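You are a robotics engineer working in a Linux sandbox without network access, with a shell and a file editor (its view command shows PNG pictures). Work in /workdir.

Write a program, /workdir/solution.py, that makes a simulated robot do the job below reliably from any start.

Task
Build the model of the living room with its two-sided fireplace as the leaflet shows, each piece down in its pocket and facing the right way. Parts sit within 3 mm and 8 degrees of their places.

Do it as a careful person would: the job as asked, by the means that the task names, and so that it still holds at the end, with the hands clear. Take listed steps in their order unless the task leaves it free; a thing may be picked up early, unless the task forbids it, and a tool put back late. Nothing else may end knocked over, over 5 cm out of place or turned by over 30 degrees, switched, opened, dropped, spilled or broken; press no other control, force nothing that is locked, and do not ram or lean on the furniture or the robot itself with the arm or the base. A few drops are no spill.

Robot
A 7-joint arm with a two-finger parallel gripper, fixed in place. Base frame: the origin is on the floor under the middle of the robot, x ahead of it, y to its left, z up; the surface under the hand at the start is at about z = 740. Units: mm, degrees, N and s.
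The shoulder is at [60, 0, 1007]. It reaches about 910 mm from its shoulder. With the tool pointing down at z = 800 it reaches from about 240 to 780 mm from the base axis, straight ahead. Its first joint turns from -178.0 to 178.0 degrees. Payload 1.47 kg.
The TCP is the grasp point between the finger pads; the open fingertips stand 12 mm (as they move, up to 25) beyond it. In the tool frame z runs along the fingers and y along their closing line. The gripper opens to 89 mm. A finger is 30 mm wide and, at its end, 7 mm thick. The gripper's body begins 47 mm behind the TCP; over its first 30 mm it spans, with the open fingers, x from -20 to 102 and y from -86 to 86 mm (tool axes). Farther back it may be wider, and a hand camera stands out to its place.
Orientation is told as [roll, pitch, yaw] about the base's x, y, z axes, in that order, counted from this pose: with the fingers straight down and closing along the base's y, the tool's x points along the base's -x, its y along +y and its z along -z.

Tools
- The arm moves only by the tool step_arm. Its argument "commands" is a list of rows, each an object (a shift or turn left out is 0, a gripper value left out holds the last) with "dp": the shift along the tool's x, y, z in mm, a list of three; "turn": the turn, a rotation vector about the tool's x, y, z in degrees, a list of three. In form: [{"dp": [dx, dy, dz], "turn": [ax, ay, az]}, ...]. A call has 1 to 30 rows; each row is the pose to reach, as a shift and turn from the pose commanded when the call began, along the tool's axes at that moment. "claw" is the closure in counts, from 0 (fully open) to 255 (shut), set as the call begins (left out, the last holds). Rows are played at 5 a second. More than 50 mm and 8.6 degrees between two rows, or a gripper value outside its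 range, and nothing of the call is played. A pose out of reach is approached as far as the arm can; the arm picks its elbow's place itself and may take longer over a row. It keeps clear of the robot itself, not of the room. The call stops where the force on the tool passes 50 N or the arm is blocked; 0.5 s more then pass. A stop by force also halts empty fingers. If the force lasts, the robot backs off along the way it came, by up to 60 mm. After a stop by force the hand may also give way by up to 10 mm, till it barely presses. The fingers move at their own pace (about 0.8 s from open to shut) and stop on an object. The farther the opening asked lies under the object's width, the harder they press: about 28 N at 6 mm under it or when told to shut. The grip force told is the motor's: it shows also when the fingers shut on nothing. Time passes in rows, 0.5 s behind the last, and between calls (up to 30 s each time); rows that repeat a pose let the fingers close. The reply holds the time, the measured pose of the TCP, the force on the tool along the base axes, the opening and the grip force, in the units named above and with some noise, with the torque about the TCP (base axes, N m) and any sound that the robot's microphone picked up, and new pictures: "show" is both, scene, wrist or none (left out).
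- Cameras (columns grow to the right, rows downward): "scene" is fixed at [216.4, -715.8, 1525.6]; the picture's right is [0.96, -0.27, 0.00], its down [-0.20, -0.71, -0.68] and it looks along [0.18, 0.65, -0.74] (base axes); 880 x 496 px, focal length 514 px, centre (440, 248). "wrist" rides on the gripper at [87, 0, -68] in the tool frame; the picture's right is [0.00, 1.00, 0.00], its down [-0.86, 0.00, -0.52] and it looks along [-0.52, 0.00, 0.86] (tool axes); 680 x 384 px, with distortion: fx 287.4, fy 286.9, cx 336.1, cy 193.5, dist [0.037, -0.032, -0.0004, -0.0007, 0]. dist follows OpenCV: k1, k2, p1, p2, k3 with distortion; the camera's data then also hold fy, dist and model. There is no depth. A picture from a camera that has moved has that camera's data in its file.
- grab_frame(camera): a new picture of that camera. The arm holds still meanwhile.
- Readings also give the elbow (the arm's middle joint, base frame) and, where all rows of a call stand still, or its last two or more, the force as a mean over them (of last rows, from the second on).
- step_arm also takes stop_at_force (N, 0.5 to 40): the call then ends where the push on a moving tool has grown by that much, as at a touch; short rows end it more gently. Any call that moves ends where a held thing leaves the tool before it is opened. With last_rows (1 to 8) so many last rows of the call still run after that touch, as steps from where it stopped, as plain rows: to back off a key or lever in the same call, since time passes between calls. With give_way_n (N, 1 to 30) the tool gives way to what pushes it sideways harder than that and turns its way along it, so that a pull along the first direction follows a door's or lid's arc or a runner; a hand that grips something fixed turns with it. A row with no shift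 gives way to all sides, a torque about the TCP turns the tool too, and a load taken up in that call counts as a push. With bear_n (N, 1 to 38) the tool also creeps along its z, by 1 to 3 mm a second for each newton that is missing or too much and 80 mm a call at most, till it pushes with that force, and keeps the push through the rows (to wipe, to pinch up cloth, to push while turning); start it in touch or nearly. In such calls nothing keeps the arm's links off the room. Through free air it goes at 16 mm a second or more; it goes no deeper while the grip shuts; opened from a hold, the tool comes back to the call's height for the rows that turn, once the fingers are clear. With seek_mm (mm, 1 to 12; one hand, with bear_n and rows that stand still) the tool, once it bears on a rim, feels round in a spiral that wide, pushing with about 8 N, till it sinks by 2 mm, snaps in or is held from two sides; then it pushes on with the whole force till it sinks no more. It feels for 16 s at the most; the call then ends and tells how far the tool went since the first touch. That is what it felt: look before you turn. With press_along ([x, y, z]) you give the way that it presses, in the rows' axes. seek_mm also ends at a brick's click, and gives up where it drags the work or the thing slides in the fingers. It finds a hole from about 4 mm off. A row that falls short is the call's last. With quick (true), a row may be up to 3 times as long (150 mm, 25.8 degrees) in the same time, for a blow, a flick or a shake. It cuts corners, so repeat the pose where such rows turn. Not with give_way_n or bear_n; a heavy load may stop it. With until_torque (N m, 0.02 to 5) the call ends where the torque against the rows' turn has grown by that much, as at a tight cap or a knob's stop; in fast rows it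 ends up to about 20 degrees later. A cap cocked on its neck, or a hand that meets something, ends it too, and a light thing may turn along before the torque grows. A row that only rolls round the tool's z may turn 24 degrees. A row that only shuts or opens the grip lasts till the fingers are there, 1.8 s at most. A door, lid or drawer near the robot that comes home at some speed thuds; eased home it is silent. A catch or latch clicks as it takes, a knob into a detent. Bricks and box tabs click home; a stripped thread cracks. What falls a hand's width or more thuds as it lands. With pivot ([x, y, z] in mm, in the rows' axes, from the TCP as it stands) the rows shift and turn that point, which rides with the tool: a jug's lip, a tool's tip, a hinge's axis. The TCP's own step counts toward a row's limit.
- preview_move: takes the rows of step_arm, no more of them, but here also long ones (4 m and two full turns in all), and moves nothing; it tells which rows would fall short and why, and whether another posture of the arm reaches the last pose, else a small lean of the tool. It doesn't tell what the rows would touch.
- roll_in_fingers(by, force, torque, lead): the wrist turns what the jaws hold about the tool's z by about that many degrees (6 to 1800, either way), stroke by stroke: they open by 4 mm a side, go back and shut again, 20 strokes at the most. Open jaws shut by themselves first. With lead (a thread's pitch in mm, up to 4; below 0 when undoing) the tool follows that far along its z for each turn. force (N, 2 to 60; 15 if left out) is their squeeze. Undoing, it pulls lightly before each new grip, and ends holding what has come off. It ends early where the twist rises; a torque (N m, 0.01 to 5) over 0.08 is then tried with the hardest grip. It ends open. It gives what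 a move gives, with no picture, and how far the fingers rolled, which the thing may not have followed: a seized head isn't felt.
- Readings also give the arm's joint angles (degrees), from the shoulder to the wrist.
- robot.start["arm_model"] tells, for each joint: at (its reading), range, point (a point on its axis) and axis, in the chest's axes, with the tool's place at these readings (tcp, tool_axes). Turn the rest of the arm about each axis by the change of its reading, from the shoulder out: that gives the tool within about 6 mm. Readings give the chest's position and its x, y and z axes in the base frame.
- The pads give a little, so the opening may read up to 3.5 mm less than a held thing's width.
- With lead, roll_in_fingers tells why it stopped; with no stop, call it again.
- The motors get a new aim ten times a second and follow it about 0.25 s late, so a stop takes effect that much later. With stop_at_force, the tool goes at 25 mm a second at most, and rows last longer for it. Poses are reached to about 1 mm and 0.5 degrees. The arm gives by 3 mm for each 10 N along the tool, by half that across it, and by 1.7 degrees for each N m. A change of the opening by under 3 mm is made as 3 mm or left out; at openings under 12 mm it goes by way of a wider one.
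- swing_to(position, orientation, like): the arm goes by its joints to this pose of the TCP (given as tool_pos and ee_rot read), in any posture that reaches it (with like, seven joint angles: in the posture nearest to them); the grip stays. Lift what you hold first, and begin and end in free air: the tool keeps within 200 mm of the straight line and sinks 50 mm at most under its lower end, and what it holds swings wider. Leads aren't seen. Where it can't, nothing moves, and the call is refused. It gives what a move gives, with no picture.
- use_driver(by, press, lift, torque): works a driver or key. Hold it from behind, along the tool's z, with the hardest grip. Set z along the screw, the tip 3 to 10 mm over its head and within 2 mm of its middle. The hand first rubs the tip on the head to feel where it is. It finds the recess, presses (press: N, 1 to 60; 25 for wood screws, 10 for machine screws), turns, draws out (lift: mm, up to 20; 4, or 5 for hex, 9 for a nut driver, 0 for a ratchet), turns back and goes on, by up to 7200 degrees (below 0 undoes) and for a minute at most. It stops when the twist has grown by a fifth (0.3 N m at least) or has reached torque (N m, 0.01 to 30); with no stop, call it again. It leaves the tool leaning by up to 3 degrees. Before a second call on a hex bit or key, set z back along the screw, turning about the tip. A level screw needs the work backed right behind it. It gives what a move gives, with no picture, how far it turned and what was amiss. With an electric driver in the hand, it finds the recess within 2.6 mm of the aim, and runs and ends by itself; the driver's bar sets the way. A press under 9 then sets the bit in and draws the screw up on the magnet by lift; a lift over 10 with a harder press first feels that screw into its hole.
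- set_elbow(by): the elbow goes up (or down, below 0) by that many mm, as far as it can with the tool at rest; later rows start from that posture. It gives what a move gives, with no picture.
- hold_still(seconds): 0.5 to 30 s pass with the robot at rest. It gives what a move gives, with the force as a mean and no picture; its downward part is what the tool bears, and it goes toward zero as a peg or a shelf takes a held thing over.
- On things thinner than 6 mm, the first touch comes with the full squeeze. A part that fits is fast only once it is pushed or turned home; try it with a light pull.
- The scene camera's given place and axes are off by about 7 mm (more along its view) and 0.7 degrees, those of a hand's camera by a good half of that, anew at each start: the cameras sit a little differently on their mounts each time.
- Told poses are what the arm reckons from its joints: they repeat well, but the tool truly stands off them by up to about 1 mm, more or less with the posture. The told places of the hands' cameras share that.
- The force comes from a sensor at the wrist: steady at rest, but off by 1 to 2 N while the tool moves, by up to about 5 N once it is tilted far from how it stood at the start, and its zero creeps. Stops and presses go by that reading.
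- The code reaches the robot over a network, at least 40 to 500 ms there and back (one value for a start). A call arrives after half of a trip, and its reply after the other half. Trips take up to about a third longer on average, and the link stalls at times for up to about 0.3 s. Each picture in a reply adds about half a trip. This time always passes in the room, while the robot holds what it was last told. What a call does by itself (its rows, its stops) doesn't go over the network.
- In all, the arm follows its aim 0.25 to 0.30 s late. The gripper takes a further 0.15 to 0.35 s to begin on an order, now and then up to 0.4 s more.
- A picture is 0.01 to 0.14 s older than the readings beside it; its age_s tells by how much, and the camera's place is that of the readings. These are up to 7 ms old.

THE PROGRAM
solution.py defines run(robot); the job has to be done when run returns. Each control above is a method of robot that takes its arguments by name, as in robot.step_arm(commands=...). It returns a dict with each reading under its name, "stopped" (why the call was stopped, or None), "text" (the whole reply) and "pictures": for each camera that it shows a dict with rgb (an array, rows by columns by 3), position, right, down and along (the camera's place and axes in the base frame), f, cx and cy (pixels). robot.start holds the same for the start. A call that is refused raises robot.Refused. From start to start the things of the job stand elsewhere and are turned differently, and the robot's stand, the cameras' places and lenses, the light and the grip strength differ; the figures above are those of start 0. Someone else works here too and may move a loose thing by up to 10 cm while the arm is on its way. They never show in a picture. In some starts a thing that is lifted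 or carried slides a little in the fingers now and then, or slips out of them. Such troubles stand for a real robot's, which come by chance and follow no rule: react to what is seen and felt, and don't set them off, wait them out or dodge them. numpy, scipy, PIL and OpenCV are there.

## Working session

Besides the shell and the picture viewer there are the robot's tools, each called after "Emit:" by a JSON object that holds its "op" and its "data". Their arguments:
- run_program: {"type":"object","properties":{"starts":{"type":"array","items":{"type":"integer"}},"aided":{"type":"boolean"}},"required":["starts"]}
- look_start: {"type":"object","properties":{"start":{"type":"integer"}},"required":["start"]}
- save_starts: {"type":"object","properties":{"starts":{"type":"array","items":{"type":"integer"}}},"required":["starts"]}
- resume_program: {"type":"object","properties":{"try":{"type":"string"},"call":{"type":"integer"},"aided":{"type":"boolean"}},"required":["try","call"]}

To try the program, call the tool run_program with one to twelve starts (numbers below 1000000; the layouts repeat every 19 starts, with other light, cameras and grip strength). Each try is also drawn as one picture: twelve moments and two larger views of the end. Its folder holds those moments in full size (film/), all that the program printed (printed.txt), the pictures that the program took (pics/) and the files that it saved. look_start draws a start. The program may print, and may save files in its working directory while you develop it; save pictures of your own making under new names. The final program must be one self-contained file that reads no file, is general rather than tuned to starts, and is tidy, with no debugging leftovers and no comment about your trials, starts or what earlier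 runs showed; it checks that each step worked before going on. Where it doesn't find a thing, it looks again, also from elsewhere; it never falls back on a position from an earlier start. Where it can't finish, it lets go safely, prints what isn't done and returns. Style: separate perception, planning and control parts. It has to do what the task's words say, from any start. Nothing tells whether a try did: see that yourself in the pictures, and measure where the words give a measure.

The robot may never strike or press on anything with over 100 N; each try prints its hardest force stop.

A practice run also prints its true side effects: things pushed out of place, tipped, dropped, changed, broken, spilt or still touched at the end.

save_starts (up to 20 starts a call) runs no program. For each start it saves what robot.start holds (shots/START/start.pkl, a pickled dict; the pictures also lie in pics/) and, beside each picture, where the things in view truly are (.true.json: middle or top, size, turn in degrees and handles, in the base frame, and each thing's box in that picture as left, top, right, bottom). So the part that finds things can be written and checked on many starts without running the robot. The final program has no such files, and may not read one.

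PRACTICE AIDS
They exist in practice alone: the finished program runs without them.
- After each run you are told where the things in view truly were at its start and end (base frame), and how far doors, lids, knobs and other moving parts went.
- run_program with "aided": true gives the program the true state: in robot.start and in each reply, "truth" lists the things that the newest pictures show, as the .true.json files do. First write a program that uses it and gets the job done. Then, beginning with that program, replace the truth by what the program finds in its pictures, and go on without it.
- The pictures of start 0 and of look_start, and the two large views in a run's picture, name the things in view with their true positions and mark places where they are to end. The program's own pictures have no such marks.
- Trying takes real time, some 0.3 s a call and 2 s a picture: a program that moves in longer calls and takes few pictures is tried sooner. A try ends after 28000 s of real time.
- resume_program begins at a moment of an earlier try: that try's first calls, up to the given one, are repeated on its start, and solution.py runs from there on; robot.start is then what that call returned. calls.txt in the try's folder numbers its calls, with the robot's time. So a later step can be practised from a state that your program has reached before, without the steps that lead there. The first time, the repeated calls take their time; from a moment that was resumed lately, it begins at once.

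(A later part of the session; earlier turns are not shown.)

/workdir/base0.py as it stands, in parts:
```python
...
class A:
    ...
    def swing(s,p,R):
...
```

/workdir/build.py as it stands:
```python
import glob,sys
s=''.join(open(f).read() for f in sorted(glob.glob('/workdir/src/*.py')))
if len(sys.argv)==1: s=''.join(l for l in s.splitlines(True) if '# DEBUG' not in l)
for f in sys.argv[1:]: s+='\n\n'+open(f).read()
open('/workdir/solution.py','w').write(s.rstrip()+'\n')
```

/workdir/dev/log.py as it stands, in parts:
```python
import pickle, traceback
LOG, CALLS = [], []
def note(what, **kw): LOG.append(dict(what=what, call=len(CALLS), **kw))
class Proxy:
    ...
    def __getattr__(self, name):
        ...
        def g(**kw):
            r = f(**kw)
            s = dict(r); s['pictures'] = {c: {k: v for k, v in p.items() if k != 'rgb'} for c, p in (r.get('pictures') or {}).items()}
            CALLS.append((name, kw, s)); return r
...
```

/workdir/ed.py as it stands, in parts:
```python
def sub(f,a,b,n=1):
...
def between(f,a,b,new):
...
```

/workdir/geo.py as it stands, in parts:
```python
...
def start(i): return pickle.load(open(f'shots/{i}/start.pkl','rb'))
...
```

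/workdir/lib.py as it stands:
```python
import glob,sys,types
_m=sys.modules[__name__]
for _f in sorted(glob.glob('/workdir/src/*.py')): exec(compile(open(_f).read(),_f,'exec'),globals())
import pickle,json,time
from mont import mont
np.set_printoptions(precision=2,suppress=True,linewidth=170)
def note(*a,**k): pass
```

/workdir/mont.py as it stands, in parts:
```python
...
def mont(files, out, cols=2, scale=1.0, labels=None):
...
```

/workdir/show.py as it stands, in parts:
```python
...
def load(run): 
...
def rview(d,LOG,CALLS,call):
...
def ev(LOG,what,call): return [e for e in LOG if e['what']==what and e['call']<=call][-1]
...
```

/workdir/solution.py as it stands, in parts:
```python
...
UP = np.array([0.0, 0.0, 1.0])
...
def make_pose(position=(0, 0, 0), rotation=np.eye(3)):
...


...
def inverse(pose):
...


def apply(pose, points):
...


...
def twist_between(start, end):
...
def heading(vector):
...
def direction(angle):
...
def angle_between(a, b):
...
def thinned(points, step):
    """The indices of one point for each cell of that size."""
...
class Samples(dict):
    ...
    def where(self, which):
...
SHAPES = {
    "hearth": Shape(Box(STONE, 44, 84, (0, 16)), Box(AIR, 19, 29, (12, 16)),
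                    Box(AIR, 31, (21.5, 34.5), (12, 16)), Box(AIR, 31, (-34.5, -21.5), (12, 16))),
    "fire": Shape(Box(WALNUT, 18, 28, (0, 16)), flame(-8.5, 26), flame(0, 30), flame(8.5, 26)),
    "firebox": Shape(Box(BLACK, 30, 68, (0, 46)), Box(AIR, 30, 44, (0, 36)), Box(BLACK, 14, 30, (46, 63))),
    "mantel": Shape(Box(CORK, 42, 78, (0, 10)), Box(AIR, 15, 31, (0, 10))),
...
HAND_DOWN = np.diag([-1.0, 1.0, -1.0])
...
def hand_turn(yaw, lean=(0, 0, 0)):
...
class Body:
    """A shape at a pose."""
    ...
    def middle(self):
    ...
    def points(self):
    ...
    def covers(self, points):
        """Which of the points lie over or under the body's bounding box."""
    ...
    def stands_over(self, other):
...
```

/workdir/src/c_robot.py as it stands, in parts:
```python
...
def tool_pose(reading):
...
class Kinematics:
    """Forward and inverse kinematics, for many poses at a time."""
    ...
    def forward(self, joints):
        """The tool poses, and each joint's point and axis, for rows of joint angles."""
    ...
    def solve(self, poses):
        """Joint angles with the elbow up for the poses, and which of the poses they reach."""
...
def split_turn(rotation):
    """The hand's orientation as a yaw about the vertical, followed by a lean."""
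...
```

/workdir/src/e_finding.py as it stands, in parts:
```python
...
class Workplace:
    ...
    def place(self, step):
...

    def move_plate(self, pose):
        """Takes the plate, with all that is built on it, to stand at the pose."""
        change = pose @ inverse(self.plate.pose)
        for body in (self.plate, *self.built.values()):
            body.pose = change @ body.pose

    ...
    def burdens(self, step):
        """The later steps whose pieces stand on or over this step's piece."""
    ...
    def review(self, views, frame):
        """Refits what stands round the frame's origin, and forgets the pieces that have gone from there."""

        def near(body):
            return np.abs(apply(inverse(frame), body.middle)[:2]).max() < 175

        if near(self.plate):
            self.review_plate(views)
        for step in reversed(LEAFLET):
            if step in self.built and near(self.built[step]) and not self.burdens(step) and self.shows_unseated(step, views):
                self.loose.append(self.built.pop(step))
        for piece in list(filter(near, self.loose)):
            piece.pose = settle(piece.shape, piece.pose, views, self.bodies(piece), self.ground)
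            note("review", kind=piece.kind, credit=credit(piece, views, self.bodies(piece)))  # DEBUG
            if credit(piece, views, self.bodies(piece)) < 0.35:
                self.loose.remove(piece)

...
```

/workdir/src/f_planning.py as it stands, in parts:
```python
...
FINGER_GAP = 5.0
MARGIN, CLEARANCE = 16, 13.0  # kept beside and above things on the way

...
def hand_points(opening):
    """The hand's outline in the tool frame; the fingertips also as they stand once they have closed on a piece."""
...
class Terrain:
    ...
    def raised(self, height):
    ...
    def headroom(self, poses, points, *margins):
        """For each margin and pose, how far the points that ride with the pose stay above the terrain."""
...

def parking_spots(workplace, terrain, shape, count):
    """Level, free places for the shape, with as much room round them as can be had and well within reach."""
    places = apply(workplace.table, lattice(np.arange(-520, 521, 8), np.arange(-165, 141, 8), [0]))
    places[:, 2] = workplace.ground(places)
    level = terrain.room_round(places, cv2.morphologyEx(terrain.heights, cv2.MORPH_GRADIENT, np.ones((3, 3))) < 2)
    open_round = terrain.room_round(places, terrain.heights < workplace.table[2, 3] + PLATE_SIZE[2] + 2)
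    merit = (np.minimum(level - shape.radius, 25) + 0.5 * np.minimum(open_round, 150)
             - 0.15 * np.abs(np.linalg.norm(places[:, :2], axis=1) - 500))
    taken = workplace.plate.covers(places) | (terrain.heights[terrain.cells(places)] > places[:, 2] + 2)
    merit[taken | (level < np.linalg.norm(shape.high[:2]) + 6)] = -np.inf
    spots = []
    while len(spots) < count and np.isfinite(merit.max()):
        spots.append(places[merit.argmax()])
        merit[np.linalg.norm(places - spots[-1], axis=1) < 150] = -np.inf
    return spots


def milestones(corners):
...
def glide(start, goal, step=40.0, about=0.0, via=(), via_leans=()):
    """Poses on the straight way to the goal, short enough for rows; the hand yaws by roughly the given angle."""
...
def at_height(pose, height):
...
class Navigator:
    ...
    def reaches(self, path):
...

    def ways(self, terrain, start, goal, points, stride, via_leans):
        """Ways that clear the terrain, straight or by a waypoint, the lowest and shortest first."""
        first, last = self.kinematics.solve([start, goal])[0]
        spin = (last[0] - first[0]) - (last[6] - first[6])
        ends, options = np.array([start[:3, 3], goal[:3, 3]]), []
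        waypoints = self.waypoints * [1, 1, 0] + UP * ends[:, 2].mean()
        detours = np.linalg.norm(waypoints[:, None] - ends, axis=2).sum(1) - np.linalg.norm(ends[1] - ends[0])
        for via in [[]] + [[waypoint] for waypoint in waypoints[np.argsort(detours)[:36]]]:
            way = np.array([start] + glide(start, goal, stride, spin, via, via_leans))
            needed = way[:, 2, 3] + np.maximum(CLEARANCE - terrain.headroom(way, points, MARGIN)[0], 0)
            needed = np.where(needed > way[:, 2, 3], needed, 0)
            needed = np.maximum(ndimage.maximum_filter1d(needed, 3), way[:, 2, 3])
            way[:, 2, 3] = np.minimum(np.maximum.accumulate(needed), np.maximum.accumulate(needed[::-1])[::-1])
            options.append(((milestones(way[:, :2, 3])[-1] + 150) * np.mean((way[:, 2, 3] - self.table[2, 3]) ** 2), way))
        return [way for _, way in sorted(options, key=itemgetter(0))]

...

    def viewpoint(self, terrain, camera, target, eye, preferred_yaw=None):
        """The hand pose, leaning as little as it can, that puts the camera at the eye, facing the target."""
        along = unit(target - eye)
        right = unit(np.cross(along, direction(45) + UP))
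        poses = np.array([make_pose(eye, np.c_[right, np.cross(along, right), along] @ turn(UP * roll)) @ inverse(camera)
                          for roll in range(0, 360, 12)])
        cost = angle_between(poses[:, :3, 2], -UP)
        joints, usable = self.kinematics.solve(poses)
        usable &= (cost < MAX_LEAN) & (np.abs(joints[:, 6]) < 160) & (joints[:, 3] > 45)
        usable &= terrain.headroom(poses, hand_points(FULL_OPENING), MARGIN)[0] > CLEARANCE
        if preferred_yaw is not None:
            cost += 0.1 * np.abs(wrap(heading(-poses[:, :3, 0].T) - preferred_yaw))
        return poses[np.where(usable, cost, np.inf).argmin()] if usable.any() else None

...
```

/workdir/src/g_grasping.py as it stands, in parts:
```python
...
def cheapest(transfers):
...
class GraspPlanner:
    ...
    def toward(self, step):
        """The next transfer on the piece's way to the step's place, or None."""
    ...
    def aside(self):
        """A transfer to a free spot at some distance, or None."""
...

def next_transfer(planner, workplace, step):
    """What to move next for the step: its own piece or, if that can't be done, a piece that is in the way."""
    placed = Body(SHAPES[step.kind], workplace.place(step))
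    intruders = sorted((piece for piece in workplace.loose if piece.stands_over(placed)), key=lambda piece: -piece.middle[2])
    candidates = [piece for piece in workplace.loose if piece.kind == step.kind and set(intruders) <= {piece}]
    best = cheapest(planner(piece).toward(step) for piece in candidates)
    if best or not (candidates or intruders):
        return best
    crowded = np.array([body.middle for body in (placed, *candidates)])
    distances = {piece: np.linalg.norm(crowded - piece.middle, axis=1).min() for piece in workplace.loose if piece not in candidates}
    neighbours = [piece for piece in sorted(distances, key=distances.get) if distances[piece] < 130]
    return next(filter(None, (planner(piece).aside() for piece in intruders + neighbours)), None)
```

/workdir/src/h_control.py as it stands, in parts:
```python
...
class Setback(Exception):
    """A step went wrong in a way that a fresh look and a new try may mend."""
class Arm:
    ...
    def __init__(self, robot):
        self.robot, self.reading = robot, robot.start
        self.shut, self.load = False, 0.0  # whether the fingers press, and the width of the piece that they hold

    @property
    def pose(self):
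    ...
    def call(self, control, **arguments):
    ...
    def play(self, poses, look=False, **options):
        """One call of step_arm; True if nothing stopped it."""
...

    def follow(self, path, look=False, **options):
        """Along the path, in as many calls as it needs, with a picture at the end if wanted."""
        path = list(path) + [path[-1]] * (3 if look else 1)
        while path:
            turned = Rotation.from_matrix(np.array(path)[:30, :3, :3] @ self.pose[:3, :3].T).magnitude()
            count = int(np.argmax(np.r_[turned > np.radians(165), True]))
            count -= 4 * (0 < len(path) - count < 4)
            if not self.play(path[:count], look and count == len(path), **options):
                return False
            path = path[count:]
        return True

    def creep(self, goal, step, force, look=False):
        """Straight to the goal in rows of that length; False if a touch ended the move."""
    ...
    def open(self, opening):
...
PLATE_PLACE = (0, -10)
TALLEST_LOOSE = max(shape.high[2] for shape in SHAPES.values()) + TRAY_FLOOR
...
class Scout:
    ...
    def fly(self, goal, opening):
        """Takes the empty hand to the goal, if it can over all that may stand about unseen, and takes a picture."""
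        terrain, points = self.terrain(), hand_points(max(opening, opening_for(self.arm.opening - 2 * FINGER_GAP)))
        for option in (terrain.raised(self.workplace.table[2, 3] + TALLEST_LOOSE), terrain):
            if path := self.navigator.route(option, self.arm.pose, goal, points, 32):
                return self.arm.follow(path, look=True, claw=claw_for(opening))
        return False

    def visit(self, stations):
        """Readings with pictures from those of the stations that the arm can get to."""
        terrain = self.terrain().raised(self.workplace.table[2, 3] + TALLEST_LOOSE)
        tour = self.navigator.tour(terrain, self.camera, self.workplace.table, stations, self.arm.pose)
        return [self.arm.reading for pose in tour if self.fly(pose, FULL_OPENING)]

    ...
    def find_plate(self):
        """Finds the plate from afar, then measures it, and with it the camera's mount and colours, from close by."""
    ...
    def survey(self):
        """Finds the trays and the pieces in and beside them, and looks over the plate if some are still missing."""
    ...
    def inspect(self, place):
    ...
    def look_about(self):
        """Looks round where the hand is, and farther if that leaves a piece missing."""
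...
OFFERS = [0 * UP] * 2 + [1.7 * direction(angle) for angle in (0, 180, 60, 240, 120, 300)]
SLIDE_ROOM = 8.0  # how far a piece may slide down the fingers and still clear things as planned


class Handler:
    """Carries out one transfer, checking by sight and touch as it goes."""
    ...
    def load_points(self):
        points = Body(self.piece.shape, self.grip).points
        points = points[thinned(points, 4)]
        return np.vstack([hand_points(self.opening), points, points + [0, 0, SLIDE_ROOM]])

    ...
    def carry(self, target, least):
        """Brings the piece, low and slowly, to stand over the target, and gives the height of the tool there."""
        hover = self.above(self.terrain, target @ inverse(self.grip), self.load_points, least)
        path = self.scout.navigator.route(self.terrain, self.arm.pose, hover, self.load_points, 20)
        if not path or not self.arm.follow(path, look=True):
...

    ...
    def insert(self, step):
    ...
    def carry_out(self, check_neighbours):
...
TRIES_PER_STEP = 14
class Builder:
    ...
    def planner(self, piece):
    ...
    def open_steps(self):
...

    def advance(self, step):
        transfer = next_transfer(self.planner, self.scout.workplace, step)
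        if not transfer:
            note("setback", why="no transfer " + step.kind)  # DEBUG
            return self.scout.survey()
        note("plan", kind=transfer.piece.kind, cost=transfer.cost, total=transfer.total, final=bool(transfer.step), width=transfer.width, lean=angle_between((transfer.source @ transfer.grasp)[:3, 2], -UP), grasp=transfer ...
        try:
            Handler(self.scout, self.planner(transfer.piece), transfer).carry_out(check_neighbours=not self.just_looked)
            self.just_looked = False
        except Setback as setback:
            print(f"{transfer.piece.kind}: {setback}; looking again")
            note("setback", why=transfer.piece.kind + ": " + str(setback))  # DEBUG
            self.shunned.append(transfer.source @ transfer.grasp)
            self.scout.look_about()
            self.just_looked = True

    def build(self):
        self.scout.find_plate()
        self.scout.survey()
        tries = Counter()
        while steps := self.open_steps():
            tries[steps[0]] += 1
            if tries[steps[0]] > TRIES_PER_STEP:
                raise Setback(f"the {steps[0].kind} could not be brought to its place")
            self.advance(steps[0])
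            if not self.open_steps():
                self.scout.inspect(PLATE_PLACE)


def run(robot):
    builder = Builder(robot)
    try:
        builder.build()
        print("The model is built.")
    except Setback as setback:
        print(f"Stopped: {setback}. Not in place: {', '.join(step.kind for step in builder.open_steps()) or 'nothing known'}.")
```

```bash
cd /workdir && export OMP_NUM_THREADS=1 OPENBLAS_NUM_THREADS=1; cat > t.py <<'EOF'
from show import *
for r in '015_start2 015_start3 015_start6 015_start8 016_start0 016_start5 016_start9'.split():
    d,LOG,CALLS,st=load(r);K=Kinematics(st);C=[c[2] for c in CALLS if 'joint angles' in c[2]]
    M,ok=K.solve([tool_pose(c) for c in C]);E=np.array([c['elbow'] for c in C]);ME=K.forward(M)[1][:,3];J=np.array([c['joint angles'] for c in C])
    drop=(ME[:,2]-E[:,2])[2:];print(r,np.percentile(drop,[0,50,75,90,97,100]).round(),'min z',E[2:,2].min(), 'J7 max',np.abs(J[2:,6]).max(), 'model J7 where drop>80:',np.abs(M[2:][drop>80][:,6]).round()[::3][:20])
print(CALLS[1][2]['text'][-400:])
EOF
python3 t.py
```

```text
015_start2 [ -1.  13.  31.  42.  64. 174.] min z 1061.1 J7 max 160.7 model J7 where drop>80: [148. 147. 144. 160.]
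015_start3 [ -1.   7.  24.  51. 111. 251.] min z 1015.1 J7 max 175.2 model J7 where drop>80: [123. 125. 159. 152. 151. 131. 101. 157. 124. 112. 107. 138. 123. 157. 160. 130. 160.]
015_start6 [ -1.   3.  13.  26.  31. 148.] min z 1068.0 J7 max 159.3 model J7 where drop>80: [128. 134.]
015_start8 [ -1.   2.  14.  57. 122. 206.] min z 1098.1 J7 max 174.0 model J7 where drop>80: [ 57.  87.  88.  71.  70.  70.  70.  43.  43. 141. 152. 134.   1. 157.  81. 148. 160.]
016_start0 [ -0.  21.  42.  75. 159. 193.] min z 1111.0 J7 max 175.3 model J7 where drop>80: [139. 140.  19.  56.  55.  58. 159.  36.  57.]
016_start5 [ -0.  16.  44.  64.  72. 150.] min z 1083.1 J7 max 171.1 model J7 where drop>80: [159. 133.  27.]
016_start9 [-1.  1.  5. 14. 27. 36.] min z 1108.8 J7 max 168.7 model J7 where drop>80: []
s: 4.0
tool_pos: [375.1, 175.1, 1016.9]
ee_rot: [0.0, 0.0, -75.1]
force: [0.3, 0.1, 0.1]
ft_torque: [-0.01, 0.04, -0.01]
gripper_width: 88.8
grip_force: 0.2
joint angles: [49.0, -23.9, -16.9, 130.9, -7.1, 72.2, -69.3]
elbow: [24.2, -65.0, 1295.0]
out of reach, approached as far as the arm can: row 1
chest position: [0.0, -0.2, 1007.0]
chest axes: [[1.0, 0.0, 0.0], [0.0, 1.0, 0.0], [0.0, 0.0, 1.0]]
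```

```bash
cd /workdir && export OMP_NUM_THREADS=1 OPENBLAS_NUM_THREADS=1; cat > /tmp/e4.py <<'EOF'
import sys; sys.path.insert(0,'/workdir')
from ed import *
F='f_planning.py'
sub(F,"MARGIN, CLEARANCE = 16, 13.0","MARGIN, CLEARANCE = 16, 16.0")
sub(F,"np.arange(-165, 141, 8)","np.arange(-124, 141, 8)")
sub(F,'''             - 0.15 * np.abs(np.linalg.norm(places[:, :2], axis=1) - 500))''','''             - 0.15 * np.abs(np.linalg.norm(places[:, :2], axis=1) - 500) - 8 * edge_hazard(workplace.table, places))''')
sub(F,'def parking_spots(','''def edge_hazard(table, places):
    """From 1 upward, how likely a piece that falls at these places is to go over the table's edge or under the leaflet."""
    return 1 + ((apply(inverse(table), places)[:, 1] - 25) / 100) ** 4


def parking_spots(''')
between(F,'    def ways(','    def viewpoint(','''    def ways(self, terrain, start, goal, points, laden, via_leans):
        """Ways that clear the terrain, straight or by a waypoint: low, short and, if laden, far from the edge first."""
        first, last = self.kinematics.solve([start, goal])[0]
        spin = (last[0] - first[0]) - (last[6] - first[6])
        ends, options = np.array([start[:3, 3], goal[:3, 3]]), []
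        waypoints = self.waypoints * [1, 1, 0] + UP * ends[:, 2].mean()
        detours = np.linalg.norm(waypoints[:, None] - ends, axis=2).sum(1) - np.linalg.norm(ends[1] - ends[0])
        for via in [[]] + [[waypoint] for waypoint in waypoints[np.argsort(detours)[:36 if laden else 8]]]:
            way = np.array([start] + glide(start, goal, 20 if laden else 32, spin, via, via_leans))
            needed = way[:, 2, 3] + np.maximum(CLEARANCE - terrain.headroom(way, points, MARGIN)[0], 0)
            needed = np.where(needed > way[:, 2, 3], needed, 0)
            needed = np.maximum(ndimage.maximum_filter1d(needed, 3), way[:, 2, 3])
            way[:, 2, 3] = np.minimum(np.maximum.accumulate(needed), np.maximum.accumulate(needed[::-1])[::-1])
            hazard = (way[:, 2, 3] - self.table[2, 3]) ** 2 * (edge_hazard(self.table, way[:, :3, 3]) if laden else 1)
            options.append(((milestones(way[:, :2, 3])[-1] + 150) * hazard.mean(), way))
        return [way for _, way in sorted(options, key=itemgetter(0))]

    def route(self, terrain, start, goal, points, laden):
        """The best way that the arm can take, if need be with the hand upright in between; None if there is none."""
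        for via_leans in ([], [0 * UP]):
            for way in self.ways(terrain, start, goal, points, laden, via_leans):
                path = [pose for a, b in itertools.pairwise([start, *way, goal]) for pose in glide(a, b, 26 if laden else 42)]
                if self.reaches(path):
                    return path
        return None

''')
G='g_grasping.py'
between(G,'def next_transfer(',None,'''def next_transfer(planner, workplace, step):
    """What to move next: strays off the plate, then the step's own piece, or else a piece that hems these in."""
    placed = Body(SHAPES[step.kind], workplace.place(step))
    strays = [piece for piece in workplace.loose if workplace.plate.covers(piece.middle) or piece.stands_over(placed)]
    candidates = [piece for piece in workplace.loose if piece.kind == step.kind and set(strays) <= {piece}]
    best = cheapest(planner(piece).toward(step) for piece in candidates)
    if best or not (candidates or strays):
        return best
    crowded = np.array([body.middle for body in strays or (placed, *candidates)])
    movable = workplace.loose + [piece for built, piece in workplace.built.items() if not workplace.burdens(built) and piece.kind != step.on]
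    distances = {piece: np.linalg.norm(crowded - piece.middle, axis=1).min() for piece in movable if piece not in strays + candidates}
    neighbours = sorted((piece for piece in distances if distances[piece] < 130), key=lambda piece: (piece not in workplace.loose, distances[piece]))
    strays.sort(key=lambda piece: -piece.middle[2])
    return next(filter(None, (planner(piece).aside() for piece in strays + neighbours)), None)


''')
H='h_control.py'
sub(H,'''the width of the piece that they hold
''','''the width of the piece that they hold
        self.cramped = False  # whether it has fallen short of a pose since it was last in a good posture
''')
sub(H,'''            if not self.play(path[:count], look and count == len(path), **options):
                return False
''','''            if not self.play(path[:count], look and count == len(path), **options):
                return False
            if np.abs(twist_between(self.pose, path[count - 1]) / [8, 8, 8, 3, 3, 3]).max() > 1:
                self.cramped = True
                return False
''')
sub(H,'''    def follow(self, path''','''    def swing(self, goal, joints):
        """Rises to the goal's height, then goes there by the joints."""
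        self.creep(at_height(self.pose, goal[2, 3]), 5, 8)
        orientation = Rotation.from_matrix(goal[:3, :3] @ HAND_DOWN).as_euler("xyz", degrees=True)
        self.cramped = False
        self.call(self.robot.swing_to, position=goal[:3, 3].tolist(), orientation=orientation.tolist(), like=joints.tolist())

    def follow(self, path''')
sub(H,'''        terrain = self.terrain().raised(self.workplace.table[2, 3] + TALLEST_LOOSE)
        tour''','''        if self.arm.cramped or not self.navigator.reaches([self.arm.pose]):
            self.regain_posture()
        terrain = self.terrain().raised(self.workplace.table[2, 3] + TALLEST_LOOSE)
        tour''')
sub(H,'''    def visit(self, stations):''','''    def regain_posture(self):
        bearing = heading(self.arm.pose[:3, 3])
        goal = make_pose(430 * direction(bearing) + (self.workplace.table[2, 3] + 260) * UP, hand_turn(bearing + 180))
        self.arm.swing(goal, self.kinematics.solve([goal])[0][0])

    def visit(self, stations):''')
sub(H,"SLIDE_ROOM = 8.0  # how far a piece may slide down the fingers and still clear things as planned\n","")
sub(H,'''        points = points[thinned(points, 4)]
        return np.vstack([hand_points(self.opening), points, points + [0, 0, SLIDE_ROOM]])''','''        return np.vstack([hand_points(self.opening), points[thinned(points, 4)]])''')
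sub(H,"goal, points, 32)","goal, points, laden=False)")
sub(H,"self.load_points, 20)","self.load_points, laden=True)")
between(H,'    def advance(','def run(','''    def advance(self, step):
        """Makes the next transfer for the step; surveys the table anew if none can be planned."""
        workplace = self.scout.workplace
        transfer = next_transfer(self.planner, workplace, step)
        if not transfer:
            note("setback", why="no transfer " + step.kind)  # DEBUG
            self.just_looked = True
            return self.scout.survey()
        note("plan", kind=transfer.piece.kind, cost=transfer.cost, total=transfer.total, final=bool(transfer.step), width=transfer.width, lean=angle_between((transfer.source @ transfer.grasp)[:3, 2], -UP), grasp=transfer.grasp, source=transfer.source, target=transfer.target)  # DEBUG
        workplace.loosen(transfer.piece)
        try:
            Handler(self.scout, self.planner(transfer.piece), transfer).carry_out(check_neighbours=not self.just_looked)
            self.just_looked = False
        except Setback as setback:
            print(f"{transfer.piece.kind}: {setback}; looking again")
            note("setback", why=transfer.piece.kind + ": " + str(setback))  # DEBUG
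            self.shunned.append(transfer.source @ transfer.grasp)
            self.just_looked = True
            self.scout.look_about()

    def build(self):
        self.scout.find_plate()
        tries = Counter()
        while steps := self.open_steps():
            tries[steps[0]] += 1
            if tries[steps[0]] > TRIES_PER_STEP:
                raise Setback(f"the {steps[0].kind} could not be brought to its place")
            try:
                self.advance(steps[0])
                if not self.open_steps():
                    self.scout.inspect(PLATE_PLACE)
            except Setback as setback:
                print(f"A look failed: {setback}")


''')
sub('e_finding.py','''    def move_plate(self''','''    def loosen(self, piece):
        """Counts the piece among the loose ones, also if it was built in."""
        self.built = {step: body for step, body in self.built.items() if body is not piece}
        if piece not in self.loose:
            self.loose.append(piece)

    def move_plate(self''')
sub('e_finding.py',"self.loose.append(self.built.pop(step))","self.loosen(self.built[step])")
EOF
python3 /tmp/e4.py; cat > brief.py <<'EOF'
from show import *
for r in sys.argv[1:]:
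    d,LOG,CALLS,st=load(r);print('==',r,len(CALLS));out=[];plain=0
    for e in LOG:
        w=e['what'];c=e['call']
        if w=='plan': out.append(f"[{c} {e['kind'][:7]}{'' if e['final'] else '>park'}"+(f" lean{e['lean']:.0f}" if e['lean']>20 else '')+']')
        if w=='setback' and c>20: out.append(f"\n  {c} SETBACK {e['why']}")
        if w=='candidate' and e['taken'] and c>40: out.append(f"FOUND({e['kind']} {e['credit']:.2f} tilt{angle_between(e['pose'][:3,2],UP):.0f} {apply(inverse(ev(LOG,'stock',c)['table']),apply(e['pose'],SHAPES[e['kind']].middle)).round()})")
        if w=='searched' and e['missing']: out.append(f"MISSING {e['missing']}")
        if w=='seated' and e['amount']>30 and (e['seated']<.33 or e['displaced']): out.append(f"UNSEATED?({c} {e['kind']} n{e['views']} a{e['amount']:.0f} s{e['seated']:.2f} f{e['free']:.2f} r{e['raised']:.1f} {e['off'].round(1)})")
        if w=='gone' and e['amount']>20 and e['credit']<.28: out.append(f"GONE?({c} {e['kind']} a{e['amount']:.0f} {e['credit']:.2f})")
        if w=='sight' and e['credit']<.3: out.append(f"SIGHT({c} {e['credit']:.2f})")
        if w=='held' and (e['slid']>e['kept']+.08 or e['kept']<.5): out.append(f"SLID({c} {e['kept']:.2f}>{e['slid']:.2f} {e['by'][[0,2,4]].round(1)})")
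        if w=='insert' and e['left']>1.4: out.append(f"LEFT({c} {e['left']:.1f})")
    print(' '.join(out))
EOF
cat >> dev/log.py <<'EOF'
EOF
python3 - <<'EOF'
s=open('dev/log.py').read()
s=s.replace("import pickle, traceback","import pickle, traceback, time").replace("dict(what=what, call=len(CALLS),","dict(what=what, call=len(CALLS), cpu=time.process_time(),")
s=s.replace("            r = f(**kw)\n","            t0=time.time()\n            try: r = f(**kw)\n            except self.Refused as e: note('refused', kw=kw, why=str(e)); raise\n").replace("s = dict(r);","s = dict(r); s['wall']=(t0,time.time());")
open('dev/log.py','w').write(s)
EOF
python3 build.py dev/log.py; python3 -m pyflakes solution.py 2>/dev/null | head
```

```text
(no output)
```

Emit:
{"op": "run_program", "data": {"starts": [22,36,2,8]}}

```text
start 22: the program ran to its end; ended at 1035 s after 345 calls; force stops 0; side effects: none; picture: runs/018_start22/film.png
truly, at the start (base frame, mm): model hearth middle [272.0, 580.0, 753.0], turned 50.0 degrees; model log fire middle [194.0, 579.0, 760.0], turned 125.0 degrees; model firebox middle [627.0, 171.0, 776.0], turned -145.0 degrees; model mantel middle [757.0, 187.0, 750.0], turned -114.0 degrees; model chimney middle [840.0, 235.0, 768.0], turned 56.0 degrees; model sofa corner middle [72.0, 545.0, 766.0], turned -39.0 degrees; model sofa seat middle [126.0, 493.0, 766.0], turned -45.0 degrees; model sofa seat middle [221.0, 514.0, 766.0], turned 41.0 degrees; model coffee table middle [205.0, 667.0, 757.0], turned 134.0 degrees; model media unit middle [252.0, 700.0, 758.0], turned -40.0 degrees; model television middle [880.0, 178.0, 764.0], turned 73.0 degrees; model ottoman middle [183.0, 444.0, 758.0], turned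 -42.0 degrees; model ottoman middle [676.0, 225.0, 758.0], turned 36.0 degrees; model armchair middle [124.0, 603.0, 771.0], turned -37.0 degrees; model armchair middle [690.0, 34.0, 771.0], turned 139.0 degrees; model pedestal table middle [713.0, 137.0, 765.0], turned -37.0 degrees
truly, at the end (base frame, mm): model hearth middle [491.0, 375.0, 763.0], turned -39.0 degrees; model log fire middle [491.0, 375.0, 782.0], turned 140.0 degrees; model firebox middle [491.0, 375.0, 798.0], turned 141.0 degrees; model mantel middle [492.0, 375.0, 818.0], turned -40.0 degrees; model chimney middle [492.0, 375.0, 846.0], turned -40.0 degrees; model sofa corner middle [306.0, 407.0, 776.0], turned -39.0 degrees; model sofa seat middle [336.0, 443.0, 776.0], turned -130.0 degrees; model sofa seat middle [342.0, 377.0, 776.0], turned -39.0 degrees; model coffee table middle [413.0, 424.0, 767.0], turned 141.0 degrees; model media unit middle [458.0, 529.0, 768.0], turned -39.0 degrees; model television middle [458.0, 529.0, 799.0], turned -39.0 degrees; model ottoman middle [484.0, 278.0, 768.0], turned 163.0 degrees; model ottoman middle [562.0, 372.0, 768.0], turned -8.0 degrees; model armchair middle [528.0, 243.0, 781.0], turned 51.0 degrees; model armchair middle [605.0, 336.0, 781.0], turned 50.0 degrees; model pedestal table middle [562.0, 293.0, 775.0], turned -1.0 degrees
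The model is built.

start 36: the program ran to its end; ended at 2223 s after 669 calls; force stops 1, the hardest at 50 N; side effects: none; picture: runs/018_start36/film.png
truly, at the start (base frame, mm): model hearth middle [487.0, 172.0, 753.0], turned 6.0 degrees; model log fire middle [380.0, 207.0, 760.0], turned 173.0 degrees; model firebox middle [537.0, -310.0, 774.0], turned 4.0 degrees; model mantel middle [418.0, -352.0, 750.0], turned 178.0 degrees; model chimney middle [602.0, -480.0, 768.0], turned 7.0 degrees; model sofa corner middle [320.0, 286.0, 766.0], turned -83.0 degrees; model sofa seat middle [317.0, 179.0, 766.0], turned -158.0 degrees; model sofa seat middle [407.0, 143.0, 766.0], turned -90.0 degrees; model coffee table middle [480.0, 287.0, 757.0], turned 0.0 degrees; model media unit middle [557.0, 271.0, 758.0], turned -84.0 degrees; model television middle [524.0, -427.0, 767.0], turned -145.0 degrees; model ottoman middle [326.0, 115.0, 758.0], turned -20.0 degrees; model ottoman middle [351.0, -376.0, 758.0], turned -152.0 degrees; model armchair middle [419.0, 293.0, 771.0], turned 33.0 degrees; model armchair middle [387.0, -482.0, 771.0], turned -26.0 degrees; model pedestal table middle [400.0, -564.0, 760.0], turned 4.0 degrees
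truly, at the end (base frame, mm): model hearth middle [474.0, -125.0, 763.0], turned -86.0 degrees; model log fire middle [475.0, -125.0, 782.0], turned 93.0 degrees; model firebox middle [475.0, -126.0, 798.0], turned -86.0 degrees; model mantel middle [475.0, -126.0, 818.0], turned -87.0 degrees; model chimney middle [475.0, -125.0, 846.0], turned 93.0 degrees; model sofa corner middle [371.0, 32.0, 776.0], turned -86.0 degrees; model sofa seat middle [374.0, -15.0, 776.0], turned -86.0 degrees; model sofa seat middle [418.0, 35.0, 776.0], turned -177.0 degrees; model coffee table middle [396.0, 417.0, 752.0], turned -89.0 degrees; model media unit middle [564.0, 4.0, 768.0], turned 94.0 degrees; model television middle [614.0, 14.0, 746.0], turned -87.0 degrees; model ottoman middle [398.0, -187.0, 768.0], turned -138.0 degrees; model ottoman middle [520.0, -179.0, 768.0], turned -179.0 degrees; model armchair middle [401.0, -242.0, 781.0], turned 4.0 degrees; model armchair middle [523.0, -235.0, 781.0], turned 4.0 degrees; model pedestal table middle [462.0, -233.0, 775.0], turned 26.0 degrees
media unit: the piece slipped in the fingers or out of them; looking again
window: the piece has turned in the fingers; looking again
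coffee table: the piece slipped in the fingers or out of them; looking again
coffee table: the piece slipped in the fingers or out of them; looking again
Stopped: the coffee table could not be brought to its place. Not in place: coffee table, television, window, lamp, plant.

start 2: the program ran to its end; ended at 1048 s after 393 calls; force stops 0; side effects: none; picture: runs/018_start2/film.png
truly, at the start (base frame, mm): model hearth middle [209.0, 593.0, 753.0], turned 48.0 degrees; model log fire middle [48.0, 700.0, 755.0], turned 119.0 degrees; model firebox middle [588.0, 225.0, 776.0], turned 43.0 degrees; model mantel middle [557.0, 154.0, 750.0], turned -166.0 degrees; model chimney middle [734.0, 189.0, 768.0], turned 49.0 degrees; model sofa corner middle [8.0, 565.0, 766.0], turned -41.0 degrees; model sofa seat middle [102.0, 531.0, 766.0], turned 49.0 degrees; model sofa seat middle [170.0, 518.0, 766.0], turned -48.0 degrees; model coffee table middle [126.0, 673.0, 757.0], turned 42.0 degrees; model media unit middle [194.0, 714.0, 758.0], turned -42.0 degrees; model television middle [610.0, -30.0, 762.0], turned -135.0 degrees; model ottoman middle [116.0, 461.0, 758.0], turned -44.0 degrees; model ottoman middle [511.0, 85.0, 758.0], turned 144.0 degrees; model armchair middle [62.0, 621.0, 771.0], turned -39.0 degrees; model armchair middle [571.0, 40.0, 771.0], turned -72.0 degrees; model pedestal table middle [677.0, 153.0, 765.0], turned -93.0 degrees
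truly, at the end (base frame, mm): model hearth middle [399.0, 365.0, 763.0], turned -44.0 degrees; model log fire middle [398.0, 365.0, 782.0], turned 136.0 degrees; model firebox middle [399.0, 365.0, 798.0], turned 136.0 degrees; model mantel middle [399.0, 365.0, 818.0], turned -44.0 degrees; model chimney middle [399.0, 365.0, 846.0], turned 136.0 degrees; model sofa corner middle [217.0, 412.0, 776.0], turned -44.0 degrees; model sofa seat middle [252.0, 379.0, 776.0], turned -43.0 degrees; model sofa seat middle [250.0, 445.0, 776.0], turned -134.0 degrees; model coffee table middle [325.0, 420.0, 767.0], turned 136.0 degrees; model media unit middle [379.0, 521.0, 768.0], turned -44.0 degrees; model television middle [379.0, 521.0, 799.0], turned -44.0 degrees; model ottoman middle [470.0, 355.0, 768.0], turned -157.0 degrees; model ottoman middle [385.0, 268.0, 768.0], turned -111.0 degrees; model armchair middle [510.0, 317.0, 781.0], turned 46.0 degrees; model armchair middle [426.0, 230.0, 781.0], turned 46.0 degrees; model pedestal table middle [463.0, 277.0, 775.0], turned -77.0 degrees
seat: the piece slipped in the fingers or out of them; looking again
seat: the piece is not where it was; looking again
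The model is built.

start 8: the program ran to its end; ended at 1081 s after 392 calls; force stops 0; side effects: none; picture: runs/018_start8/film.png
truly, at the start (base frame, mm): model hearth middle [494.0, 144.0, 753.0], turned -1.0 degrees; model log fire middle [436.0, 173.0, 760.0], turned 166.0 degrees; model firebox middle [439.0, -406.0, 776.0], turned -134.0 degrees; model mantel middle [349.0, -410.0, 750.0], turned 173.0 degrees; model chimney middle [481.0, -541.0, 768.0], turned -6.0 degrees; model sofa corner middle [342.0, 278.0, 766.0], turned -90.0 degrees; model sofa seat middle [335.0, 203.0, 766.0], turned -96.0 degrees; model sofa seat middle [411.0, 125.0, 766.0], turned -97.0 degrees; model coffee table middle [497.0, 238.0, 757.0], turned 30.0 degrees; model media unit middle [576.0, 234.0, 758.0], turned -91.0 degrees; model television middle [424.0, -512.0, 767.0], turned 70.0 degrees; model ottoman middle [333.0, 128.0, 758.0], turned -93.0 degrees; model ottoman middle [269.0, -431.0, 758.0], turned 122.0 degrees; model armchair middle [420.0, 273.0, 771.0], turned -88.0 degrees; model armchair middle [262.0, -572.0, 771.0], turned 169.0 degrees; model pedestal table middle [257.0, -506.0, 765.0], turned -74.0 degrees
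truly, at the end (base frame, mm): model hearth middle [441.0, -164.0, 763.0], turned -95.0 degrees; model log fire middle [442.0, -163.0, 782.0], turned 84.0 degrees; model firebox middle [442.0, -164.0, 798.0], turned -95.0 degrees; model mantel middle [441.0, -164.0, 818.0], turned -95.0 degrees; model chimney middle [442.0, -164.0, 846.0], turned 85.0 degrees; model sofa corner middle [364.0, 8.0, 776.0], turned -96.0 degrees; model sofa seat middle [360.0, -39.0, 776.0], turned -95.0 degrees; model sofa seat middle [410.0, 3.0, 776.0], turned 174.0 degrees; model coffee table middle [438.0, -71.0, 767.0], turned 85.0 degrees; model media unit middle [551.0, -50.0, 768.0], turned 84.0 degrees; model television middle [551.0, -50.0, 799.0], turned 84.0 degrees; model ottoman middle [357.0, -212.0, 768.0], turned 81.0 degrees; model ottoman middle [478.0, -224.0, 768.0], turned 95.0 degrees; model armchair middle [473.0, -279.0, 781.0], turned -5.0 degrees; model armchair middle [351.0, -268.0, 781.0], turned -6.0 degrees; model pedestal table middle [412.0, -268.0, 775.0], turned -55.0 degrees
fire: the piece slipped in the fingers or out of them; looking again
seat: the piece slipped in the fingers or out of them; looking again
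seat: the piece slipped in the fingers or out of them; looking again
The model is built.
```

```bash
cd /workdir; export OMP_NUM_THREADS=1 OPENBLAS_NUM_THREADS=1; python3 brief.py 018_start36 018_start22 018_start2 018_start8; python3 - <<'EOF'
from show import *
for r in '018_start36 018_start22 018_start2 018_start8'.split():
    d,LOG,CALLS,st=load(r);w=np.array([c[2]['wall'] for c in CALLS]);print(r,time.strftime('%H:%M',time.gmtime(w[0,0])),time.strftime('%H:%M',time.gmtime(w[-1,1])),'in calls',(w[:,1]-w[:,0]).sum().round(),'cpu',LOG[-1]['cpu'])
EOF
```

```text
== 018_start36 669
[26 hearth] [41 fire] [53 firebox] [70 mantel] SLID(76 0.27>0.89 [-0.   2.3  0. ]) [85 chimney] [97 corner] [110 seat] [125 seat] [143 media u] 
  153 SETBACK media unit: the piece slipped in the fingers or out of them FOUND(media unit 0.82 tilt0 [-351.   90.   18.]) [160 media u] [175 coffee ] [191 televis] [207 armchai] [219 armchai] [235 ottoman] [246 ottoman] [259 pedesta] [269 vase>park] SLID(276 0.16>0.69 [-0.   3.8  0. ]) [280 vase>park lean53] [291 vase] [304 window] SLID(311 0.09>0.09 [ 0.  -0.7 -0. ]) 
  317 SETBACK window: the piece has turned in the fingers UNSEATED?(324 television n7 a386 s0.05 f0.09 r-1.1 [-0.7 -0.2 -2.5 -2.5  0.8 -0.5]) FOUND(plant 0.68 tilt87 [-297.  117.   18.]) FOUND(television 0.71 tilt97 [-104.  148.    6.]) FOUND(window 0.40 tilt115 [  -0. -165.   16.]) [324 coffee >park] SLID(331 0.37>0.47 [ 0.  -0.9 -0. ]) [335 coffee ] [346 coffee >park] [357 coffee ] [375 coffee >park] [386 coffee ] [397 coffee >park] [411 coffee ] [425 coffee >park] [440 coffee ] [454 coffee >park] [469 coffee ] [481 coffee >park] [494 coffee ] [508 coffee >park] [525 coffee ] [538 coffee >park] [553 coffee ] [566 coffee >park] [580 coffee ] 
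  590 SETBACK coffee table: the piece slipped in the fingers or out of them FOUND(coffee table 0.79 tilt0 [-389.    7.   17.]) [597 coffee ] 
  606 SETBACK coffee table: the piece slipped in the fingers or out of them FOUND(coffee table 0.79 tilt0 [-375.   19.   17.]) [613 coffee ] [629 coffee >park] GONE?(630 window a161 0.27) [642 coffee ] [658 coffee >park]
== 018_start22 345
[26 hearth] [40 fire] [54 firebox] [69 mantel] [84 chimney lean45] [95 corner] [111 seat] [124 seat] [137 media u] [149 coffee ] [161 televis>park lean46] [175 televis] [188 armchai] [199 armchai] [214 ottoman] [227 ottoman] [244 pedesta] [258 vase>park] [271 vase>park lean53] [283 vase] [298 window lean30] [312 lamp] [327 plant]
== 018_start2 393
[26 hearth] [38 fire] [57 firebox] [75 mantel] [88 chimney] [106 corner] [123 seat] 
  131 SETBACK seat: the piece slipped in the fingers or out of them FOUND(seat 0.81 tilt8 [-229.  -26.   29.]) [138 seat] SLID(146 0.18>0.54 [-0.   1.8  0. ]) [152 seat] SIGHT(153 0.00) 
  155 SETBACK seat: the piece is not where it was FOUND(seat 0.77 tilt0 [-266.    1.   26.]) [162 seat] [177 media u] [197 coffee ] [212 televis] [226 armchai] SLID(237 0.35>0.75 [ 0.   2.5 -0. ]) [244 armchai] [258 ottoman] [273 ottoman] [285 pedesta] [296 vase] LEFT(307 4.4) LEFT(312 4.1) LEFT(318 4.8) LEFT(326 4.0) LEFT(334 4.3) [340 window] [357 lamp] SLID(364 0.40>0.83 [0.  2.5 0. ]) [371 plant]
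== 018_start8 392
[26 hearth] [38 fire] 
  48 SETBACK fire: the piece slipped in the fingers or out of them FOUND(fire 0.48 tilt32 [-202.    1.   20.]) [55 fire>park lean23] [69 fire] [83 firebox] [100 mantel] [117 chimney] [136 corner] [149 seat] 
  162 SETBACK seat: the piece slipped in the fingers or out of them FOUND(seat 0.73 tilt0 [-246.  -19.   26.]) [169 seat] [188 seat] 
  199 SETBACK seat: the piece slipped in the fingers or out of them FOUND(seat 0.74 tilt0 [-305.  -43.   26.]) [206 seat] [217 media u] [230 coffee ] [244 televis] SLID(254 0.40>0.62 [ 0.   5.7 -0. ]) [260 armchai] SLID(267 0.27>0.72 [0.  5.9 0. ]) [271 armchai] [288 ottoman] [301 ottoman] SLID(308 0.10>0.77 [-0. -2.  0.]) [312 pedesta] [324 vase] [342 window] [358 lamp] [370 plant]
018_start36 22:39 23:36 in calls 2896.0 cpu 525.207875677
018_start22 22:39 23:05 in calls 1384.0 cpu 116.704205534
018_start2 22:39 23:05 in calls 1483.0 cpu 75.980142018
018_start8 22:39 23:06 in calls 1484.0 cpu 91.891148667
```

View /workdir/runs/018_start36/film.png

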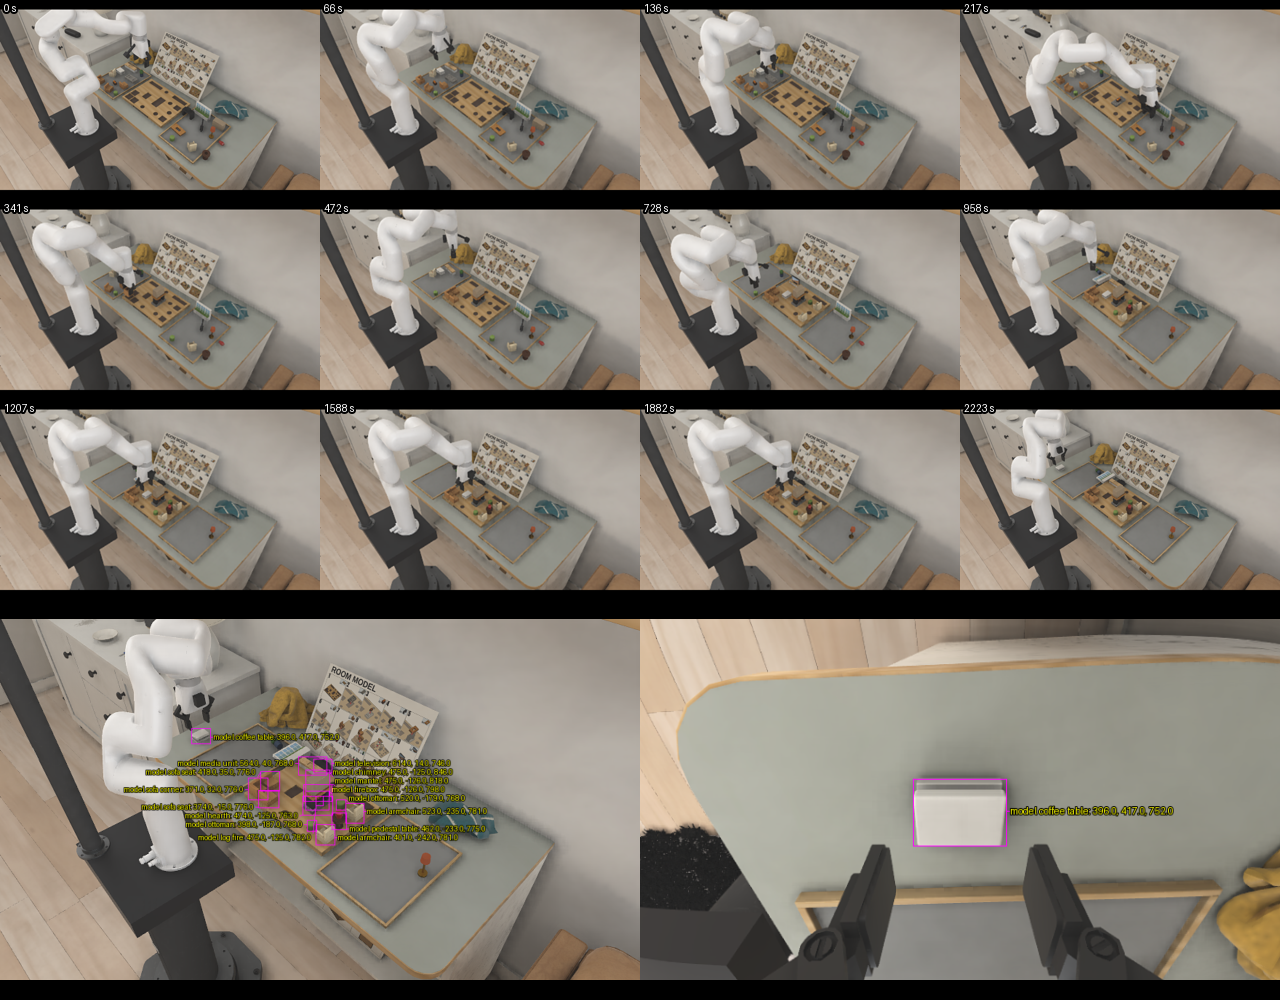

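```bash
cd /workdir && export OMP_NUM_THREADS=1 OPENBLAS_NUM_THREADS=1; cat > seq.py <<'EOF'
from show import *
d,LOG,CALLS,st=load(sys.argv[1]);a,b=map(int,sys.argv[2:4]);ims=[];lab=[];table=ev(LOG,'stock',9999)['table']
for c in range(a,b+1):
    n,kw,r=CALLS[c-1];t=inverse(table)@tool_pose(r)
    print(c,round(r['time_s']),len(kw.get('commands',[])),{k:v for k,v in kw.items() if k not in('commands','show','press_along')},t[:3,3].round(1),'yaw',round(split_turn(t[:3,:3])[0]),'lean',round(angle_between(t[:3,2],-UP)),'w',r['gripper_width'],'F',r['force'],r['stopped'] or '',[l for l in r['text'].splitlines() if 'sound' in l or 'reach' in l])
    if 'wrist' in r['pictures']: ims.append(np.clip(rview(d,LOG,CALLS,c).image,0,255)[...,::-1].astype(np.uint8));lab.append(c)
if ims: mont(ims[:12],'v/a.png',3,.65,lab)
EOF
python3 seq.py 018_start36 305 324; python3 show.py 018_start36 304 317 closed grip held sight
```

```text
305 927 12 {'claw': 198} [269.7 116.2 122.8] yaw 178 lean 0 w 19.5 F [0.1, 0.6, 0.8]  []
306 931 16 {'stop_at_force': 4} [270.1 116.1  61.2] yaw 178 lean 0 w 19.5 F [0.1, 0.3, 0.8]  []
307 933 6 {'stop_at_force': 3} [270.1 116.5  58.9] yaw 178 lean 0 w 19.9 F [0.0, 0.5, 1.3] stopped in row 6: the force on the tool changed by as much as was asked; the commanded pose now lies on the row's line, as far along as the tool got []
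308 934 2 {} [270.1 116.2  59.8] yaw 178 lean 0 w 19.5 F [0.1, 0.3, 0.8]  []
309 936 4 {'claw': 255} [270.  116.2  59.8] yaw 178 lean 0 w 10.1 F [0.4, 0.4, 0.9]  []
310 938 6 {'stop_at_force': 8} [270.7 116.6  71.8] yaw 178 lean 0 w 10.1 F [0.1, 0.5, -0.2]  []
311 942 14 {} [105.7 109.9  99.4] yaw 180 lean 1 w 10.1 F [0.8, -2.0, 6.5]  []
312 944 6 {'stop_at_force': 8} [103.3 108.8 106.4] yaw 180 lean 0 w 10.1 F [0.0, 0.3, 0.1]  []
313 950 30 {} [-223.6   21.5   91.1] yaw -135 lean 1 w 10.1 F [0.1, -0.6, 1.9] stopped in row 23: the force on the tool passed its limit at 50 N (the readings are from after the stop); the commanded pose is now the measured one []
314 951 3 {} [-223.7   21.6   91.1] yaw -135 lean 1 w 10.1 F [-0.1, -0.6, 0.8]  []
315 952 26 {'stop_at_force': 2.5} [-223.5   21.6   90.8] yaw -135 lean 1 w 10.1 F [0.2, -0.8, 0.6] stopped in row 3: the force on the tool changed by as much as was asked; the commanded pose now lies on the row's line, as far along as the tool got []
316 954 4 {'claw': 198} [-224.    21.7   91. ] yaw -135 lean 1 w 20.4 F [0.1, 0.4, 0.9]  []
317 958 14 {'stop_at_force': 8} [-224.3   21.2  150.5] yaw -135 lean 1 w 20.4 F [0.0, 0.3, 0.3]  []
318 963 18 {'claw': 0} [-187.3  -14.6  189. ] yaw 133 lean 2 w 88.8 F [-0.1, 0.3, 0.5]  []
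319 967 14 {'claw': 0} [-173.4   31.5  189.4] yaw -163 lean 2 w 88.8 F [-0.2, 0.7, 0.7]  []
320 971 16 {'claw': 0} [-231.1  -10.1  204. ] yaw -106 lean 28 w 88.8 F [0.9, 0.6, 0.9]  []
321 974 10 {'claw': 0} [-211.8   70.9  188.6] yaw -108 lean 1 w 88.8 F [-0.1, 0.7, 0.5]  []
322 977 14 {'claw': 0} [-259.3   59.5  189.5] yaw -44 lean 1 w 88.8 F [-0.4, 0.3, 0.7]  []
323 981 13 {'claw': 0} [-273.7    7.8  189.2] yaw 13 lean 1 w 88.8 F [0.2, 0.6, 0.3]  []
324 984 14 {'claw': 0} [-241.8  -27.8  188.5] yaw 78 lean 2 w 88.8 F [-0.1, 0.5, 0.6]  []
305 sight cpu=97.95 kind=window moved=[-0.16  0.25  0.08  0.    0.12  0.06] credit=0.68
306 sight cpu=98.01 kind=window moved=[-0.19  0.03  0.12  0.    0.14 -0.02] credit=0.58
309 closed cpu=98.04 kind=window width=10.10 want=10.00 off=[-0.37  0.86  2.93 -0.3  -0.27 -0.37] marks=189
311 held cpu=98.20 kept=0.09 slid=0.09 by=[ 0.    0.15 -0.74  0.05 -0.    0.4 ] moved=[-0.01  0.17 -0.    0.07  0.    0.31]
311 grip cpu=98.20 kind=window share=0.09 width=10.10
```

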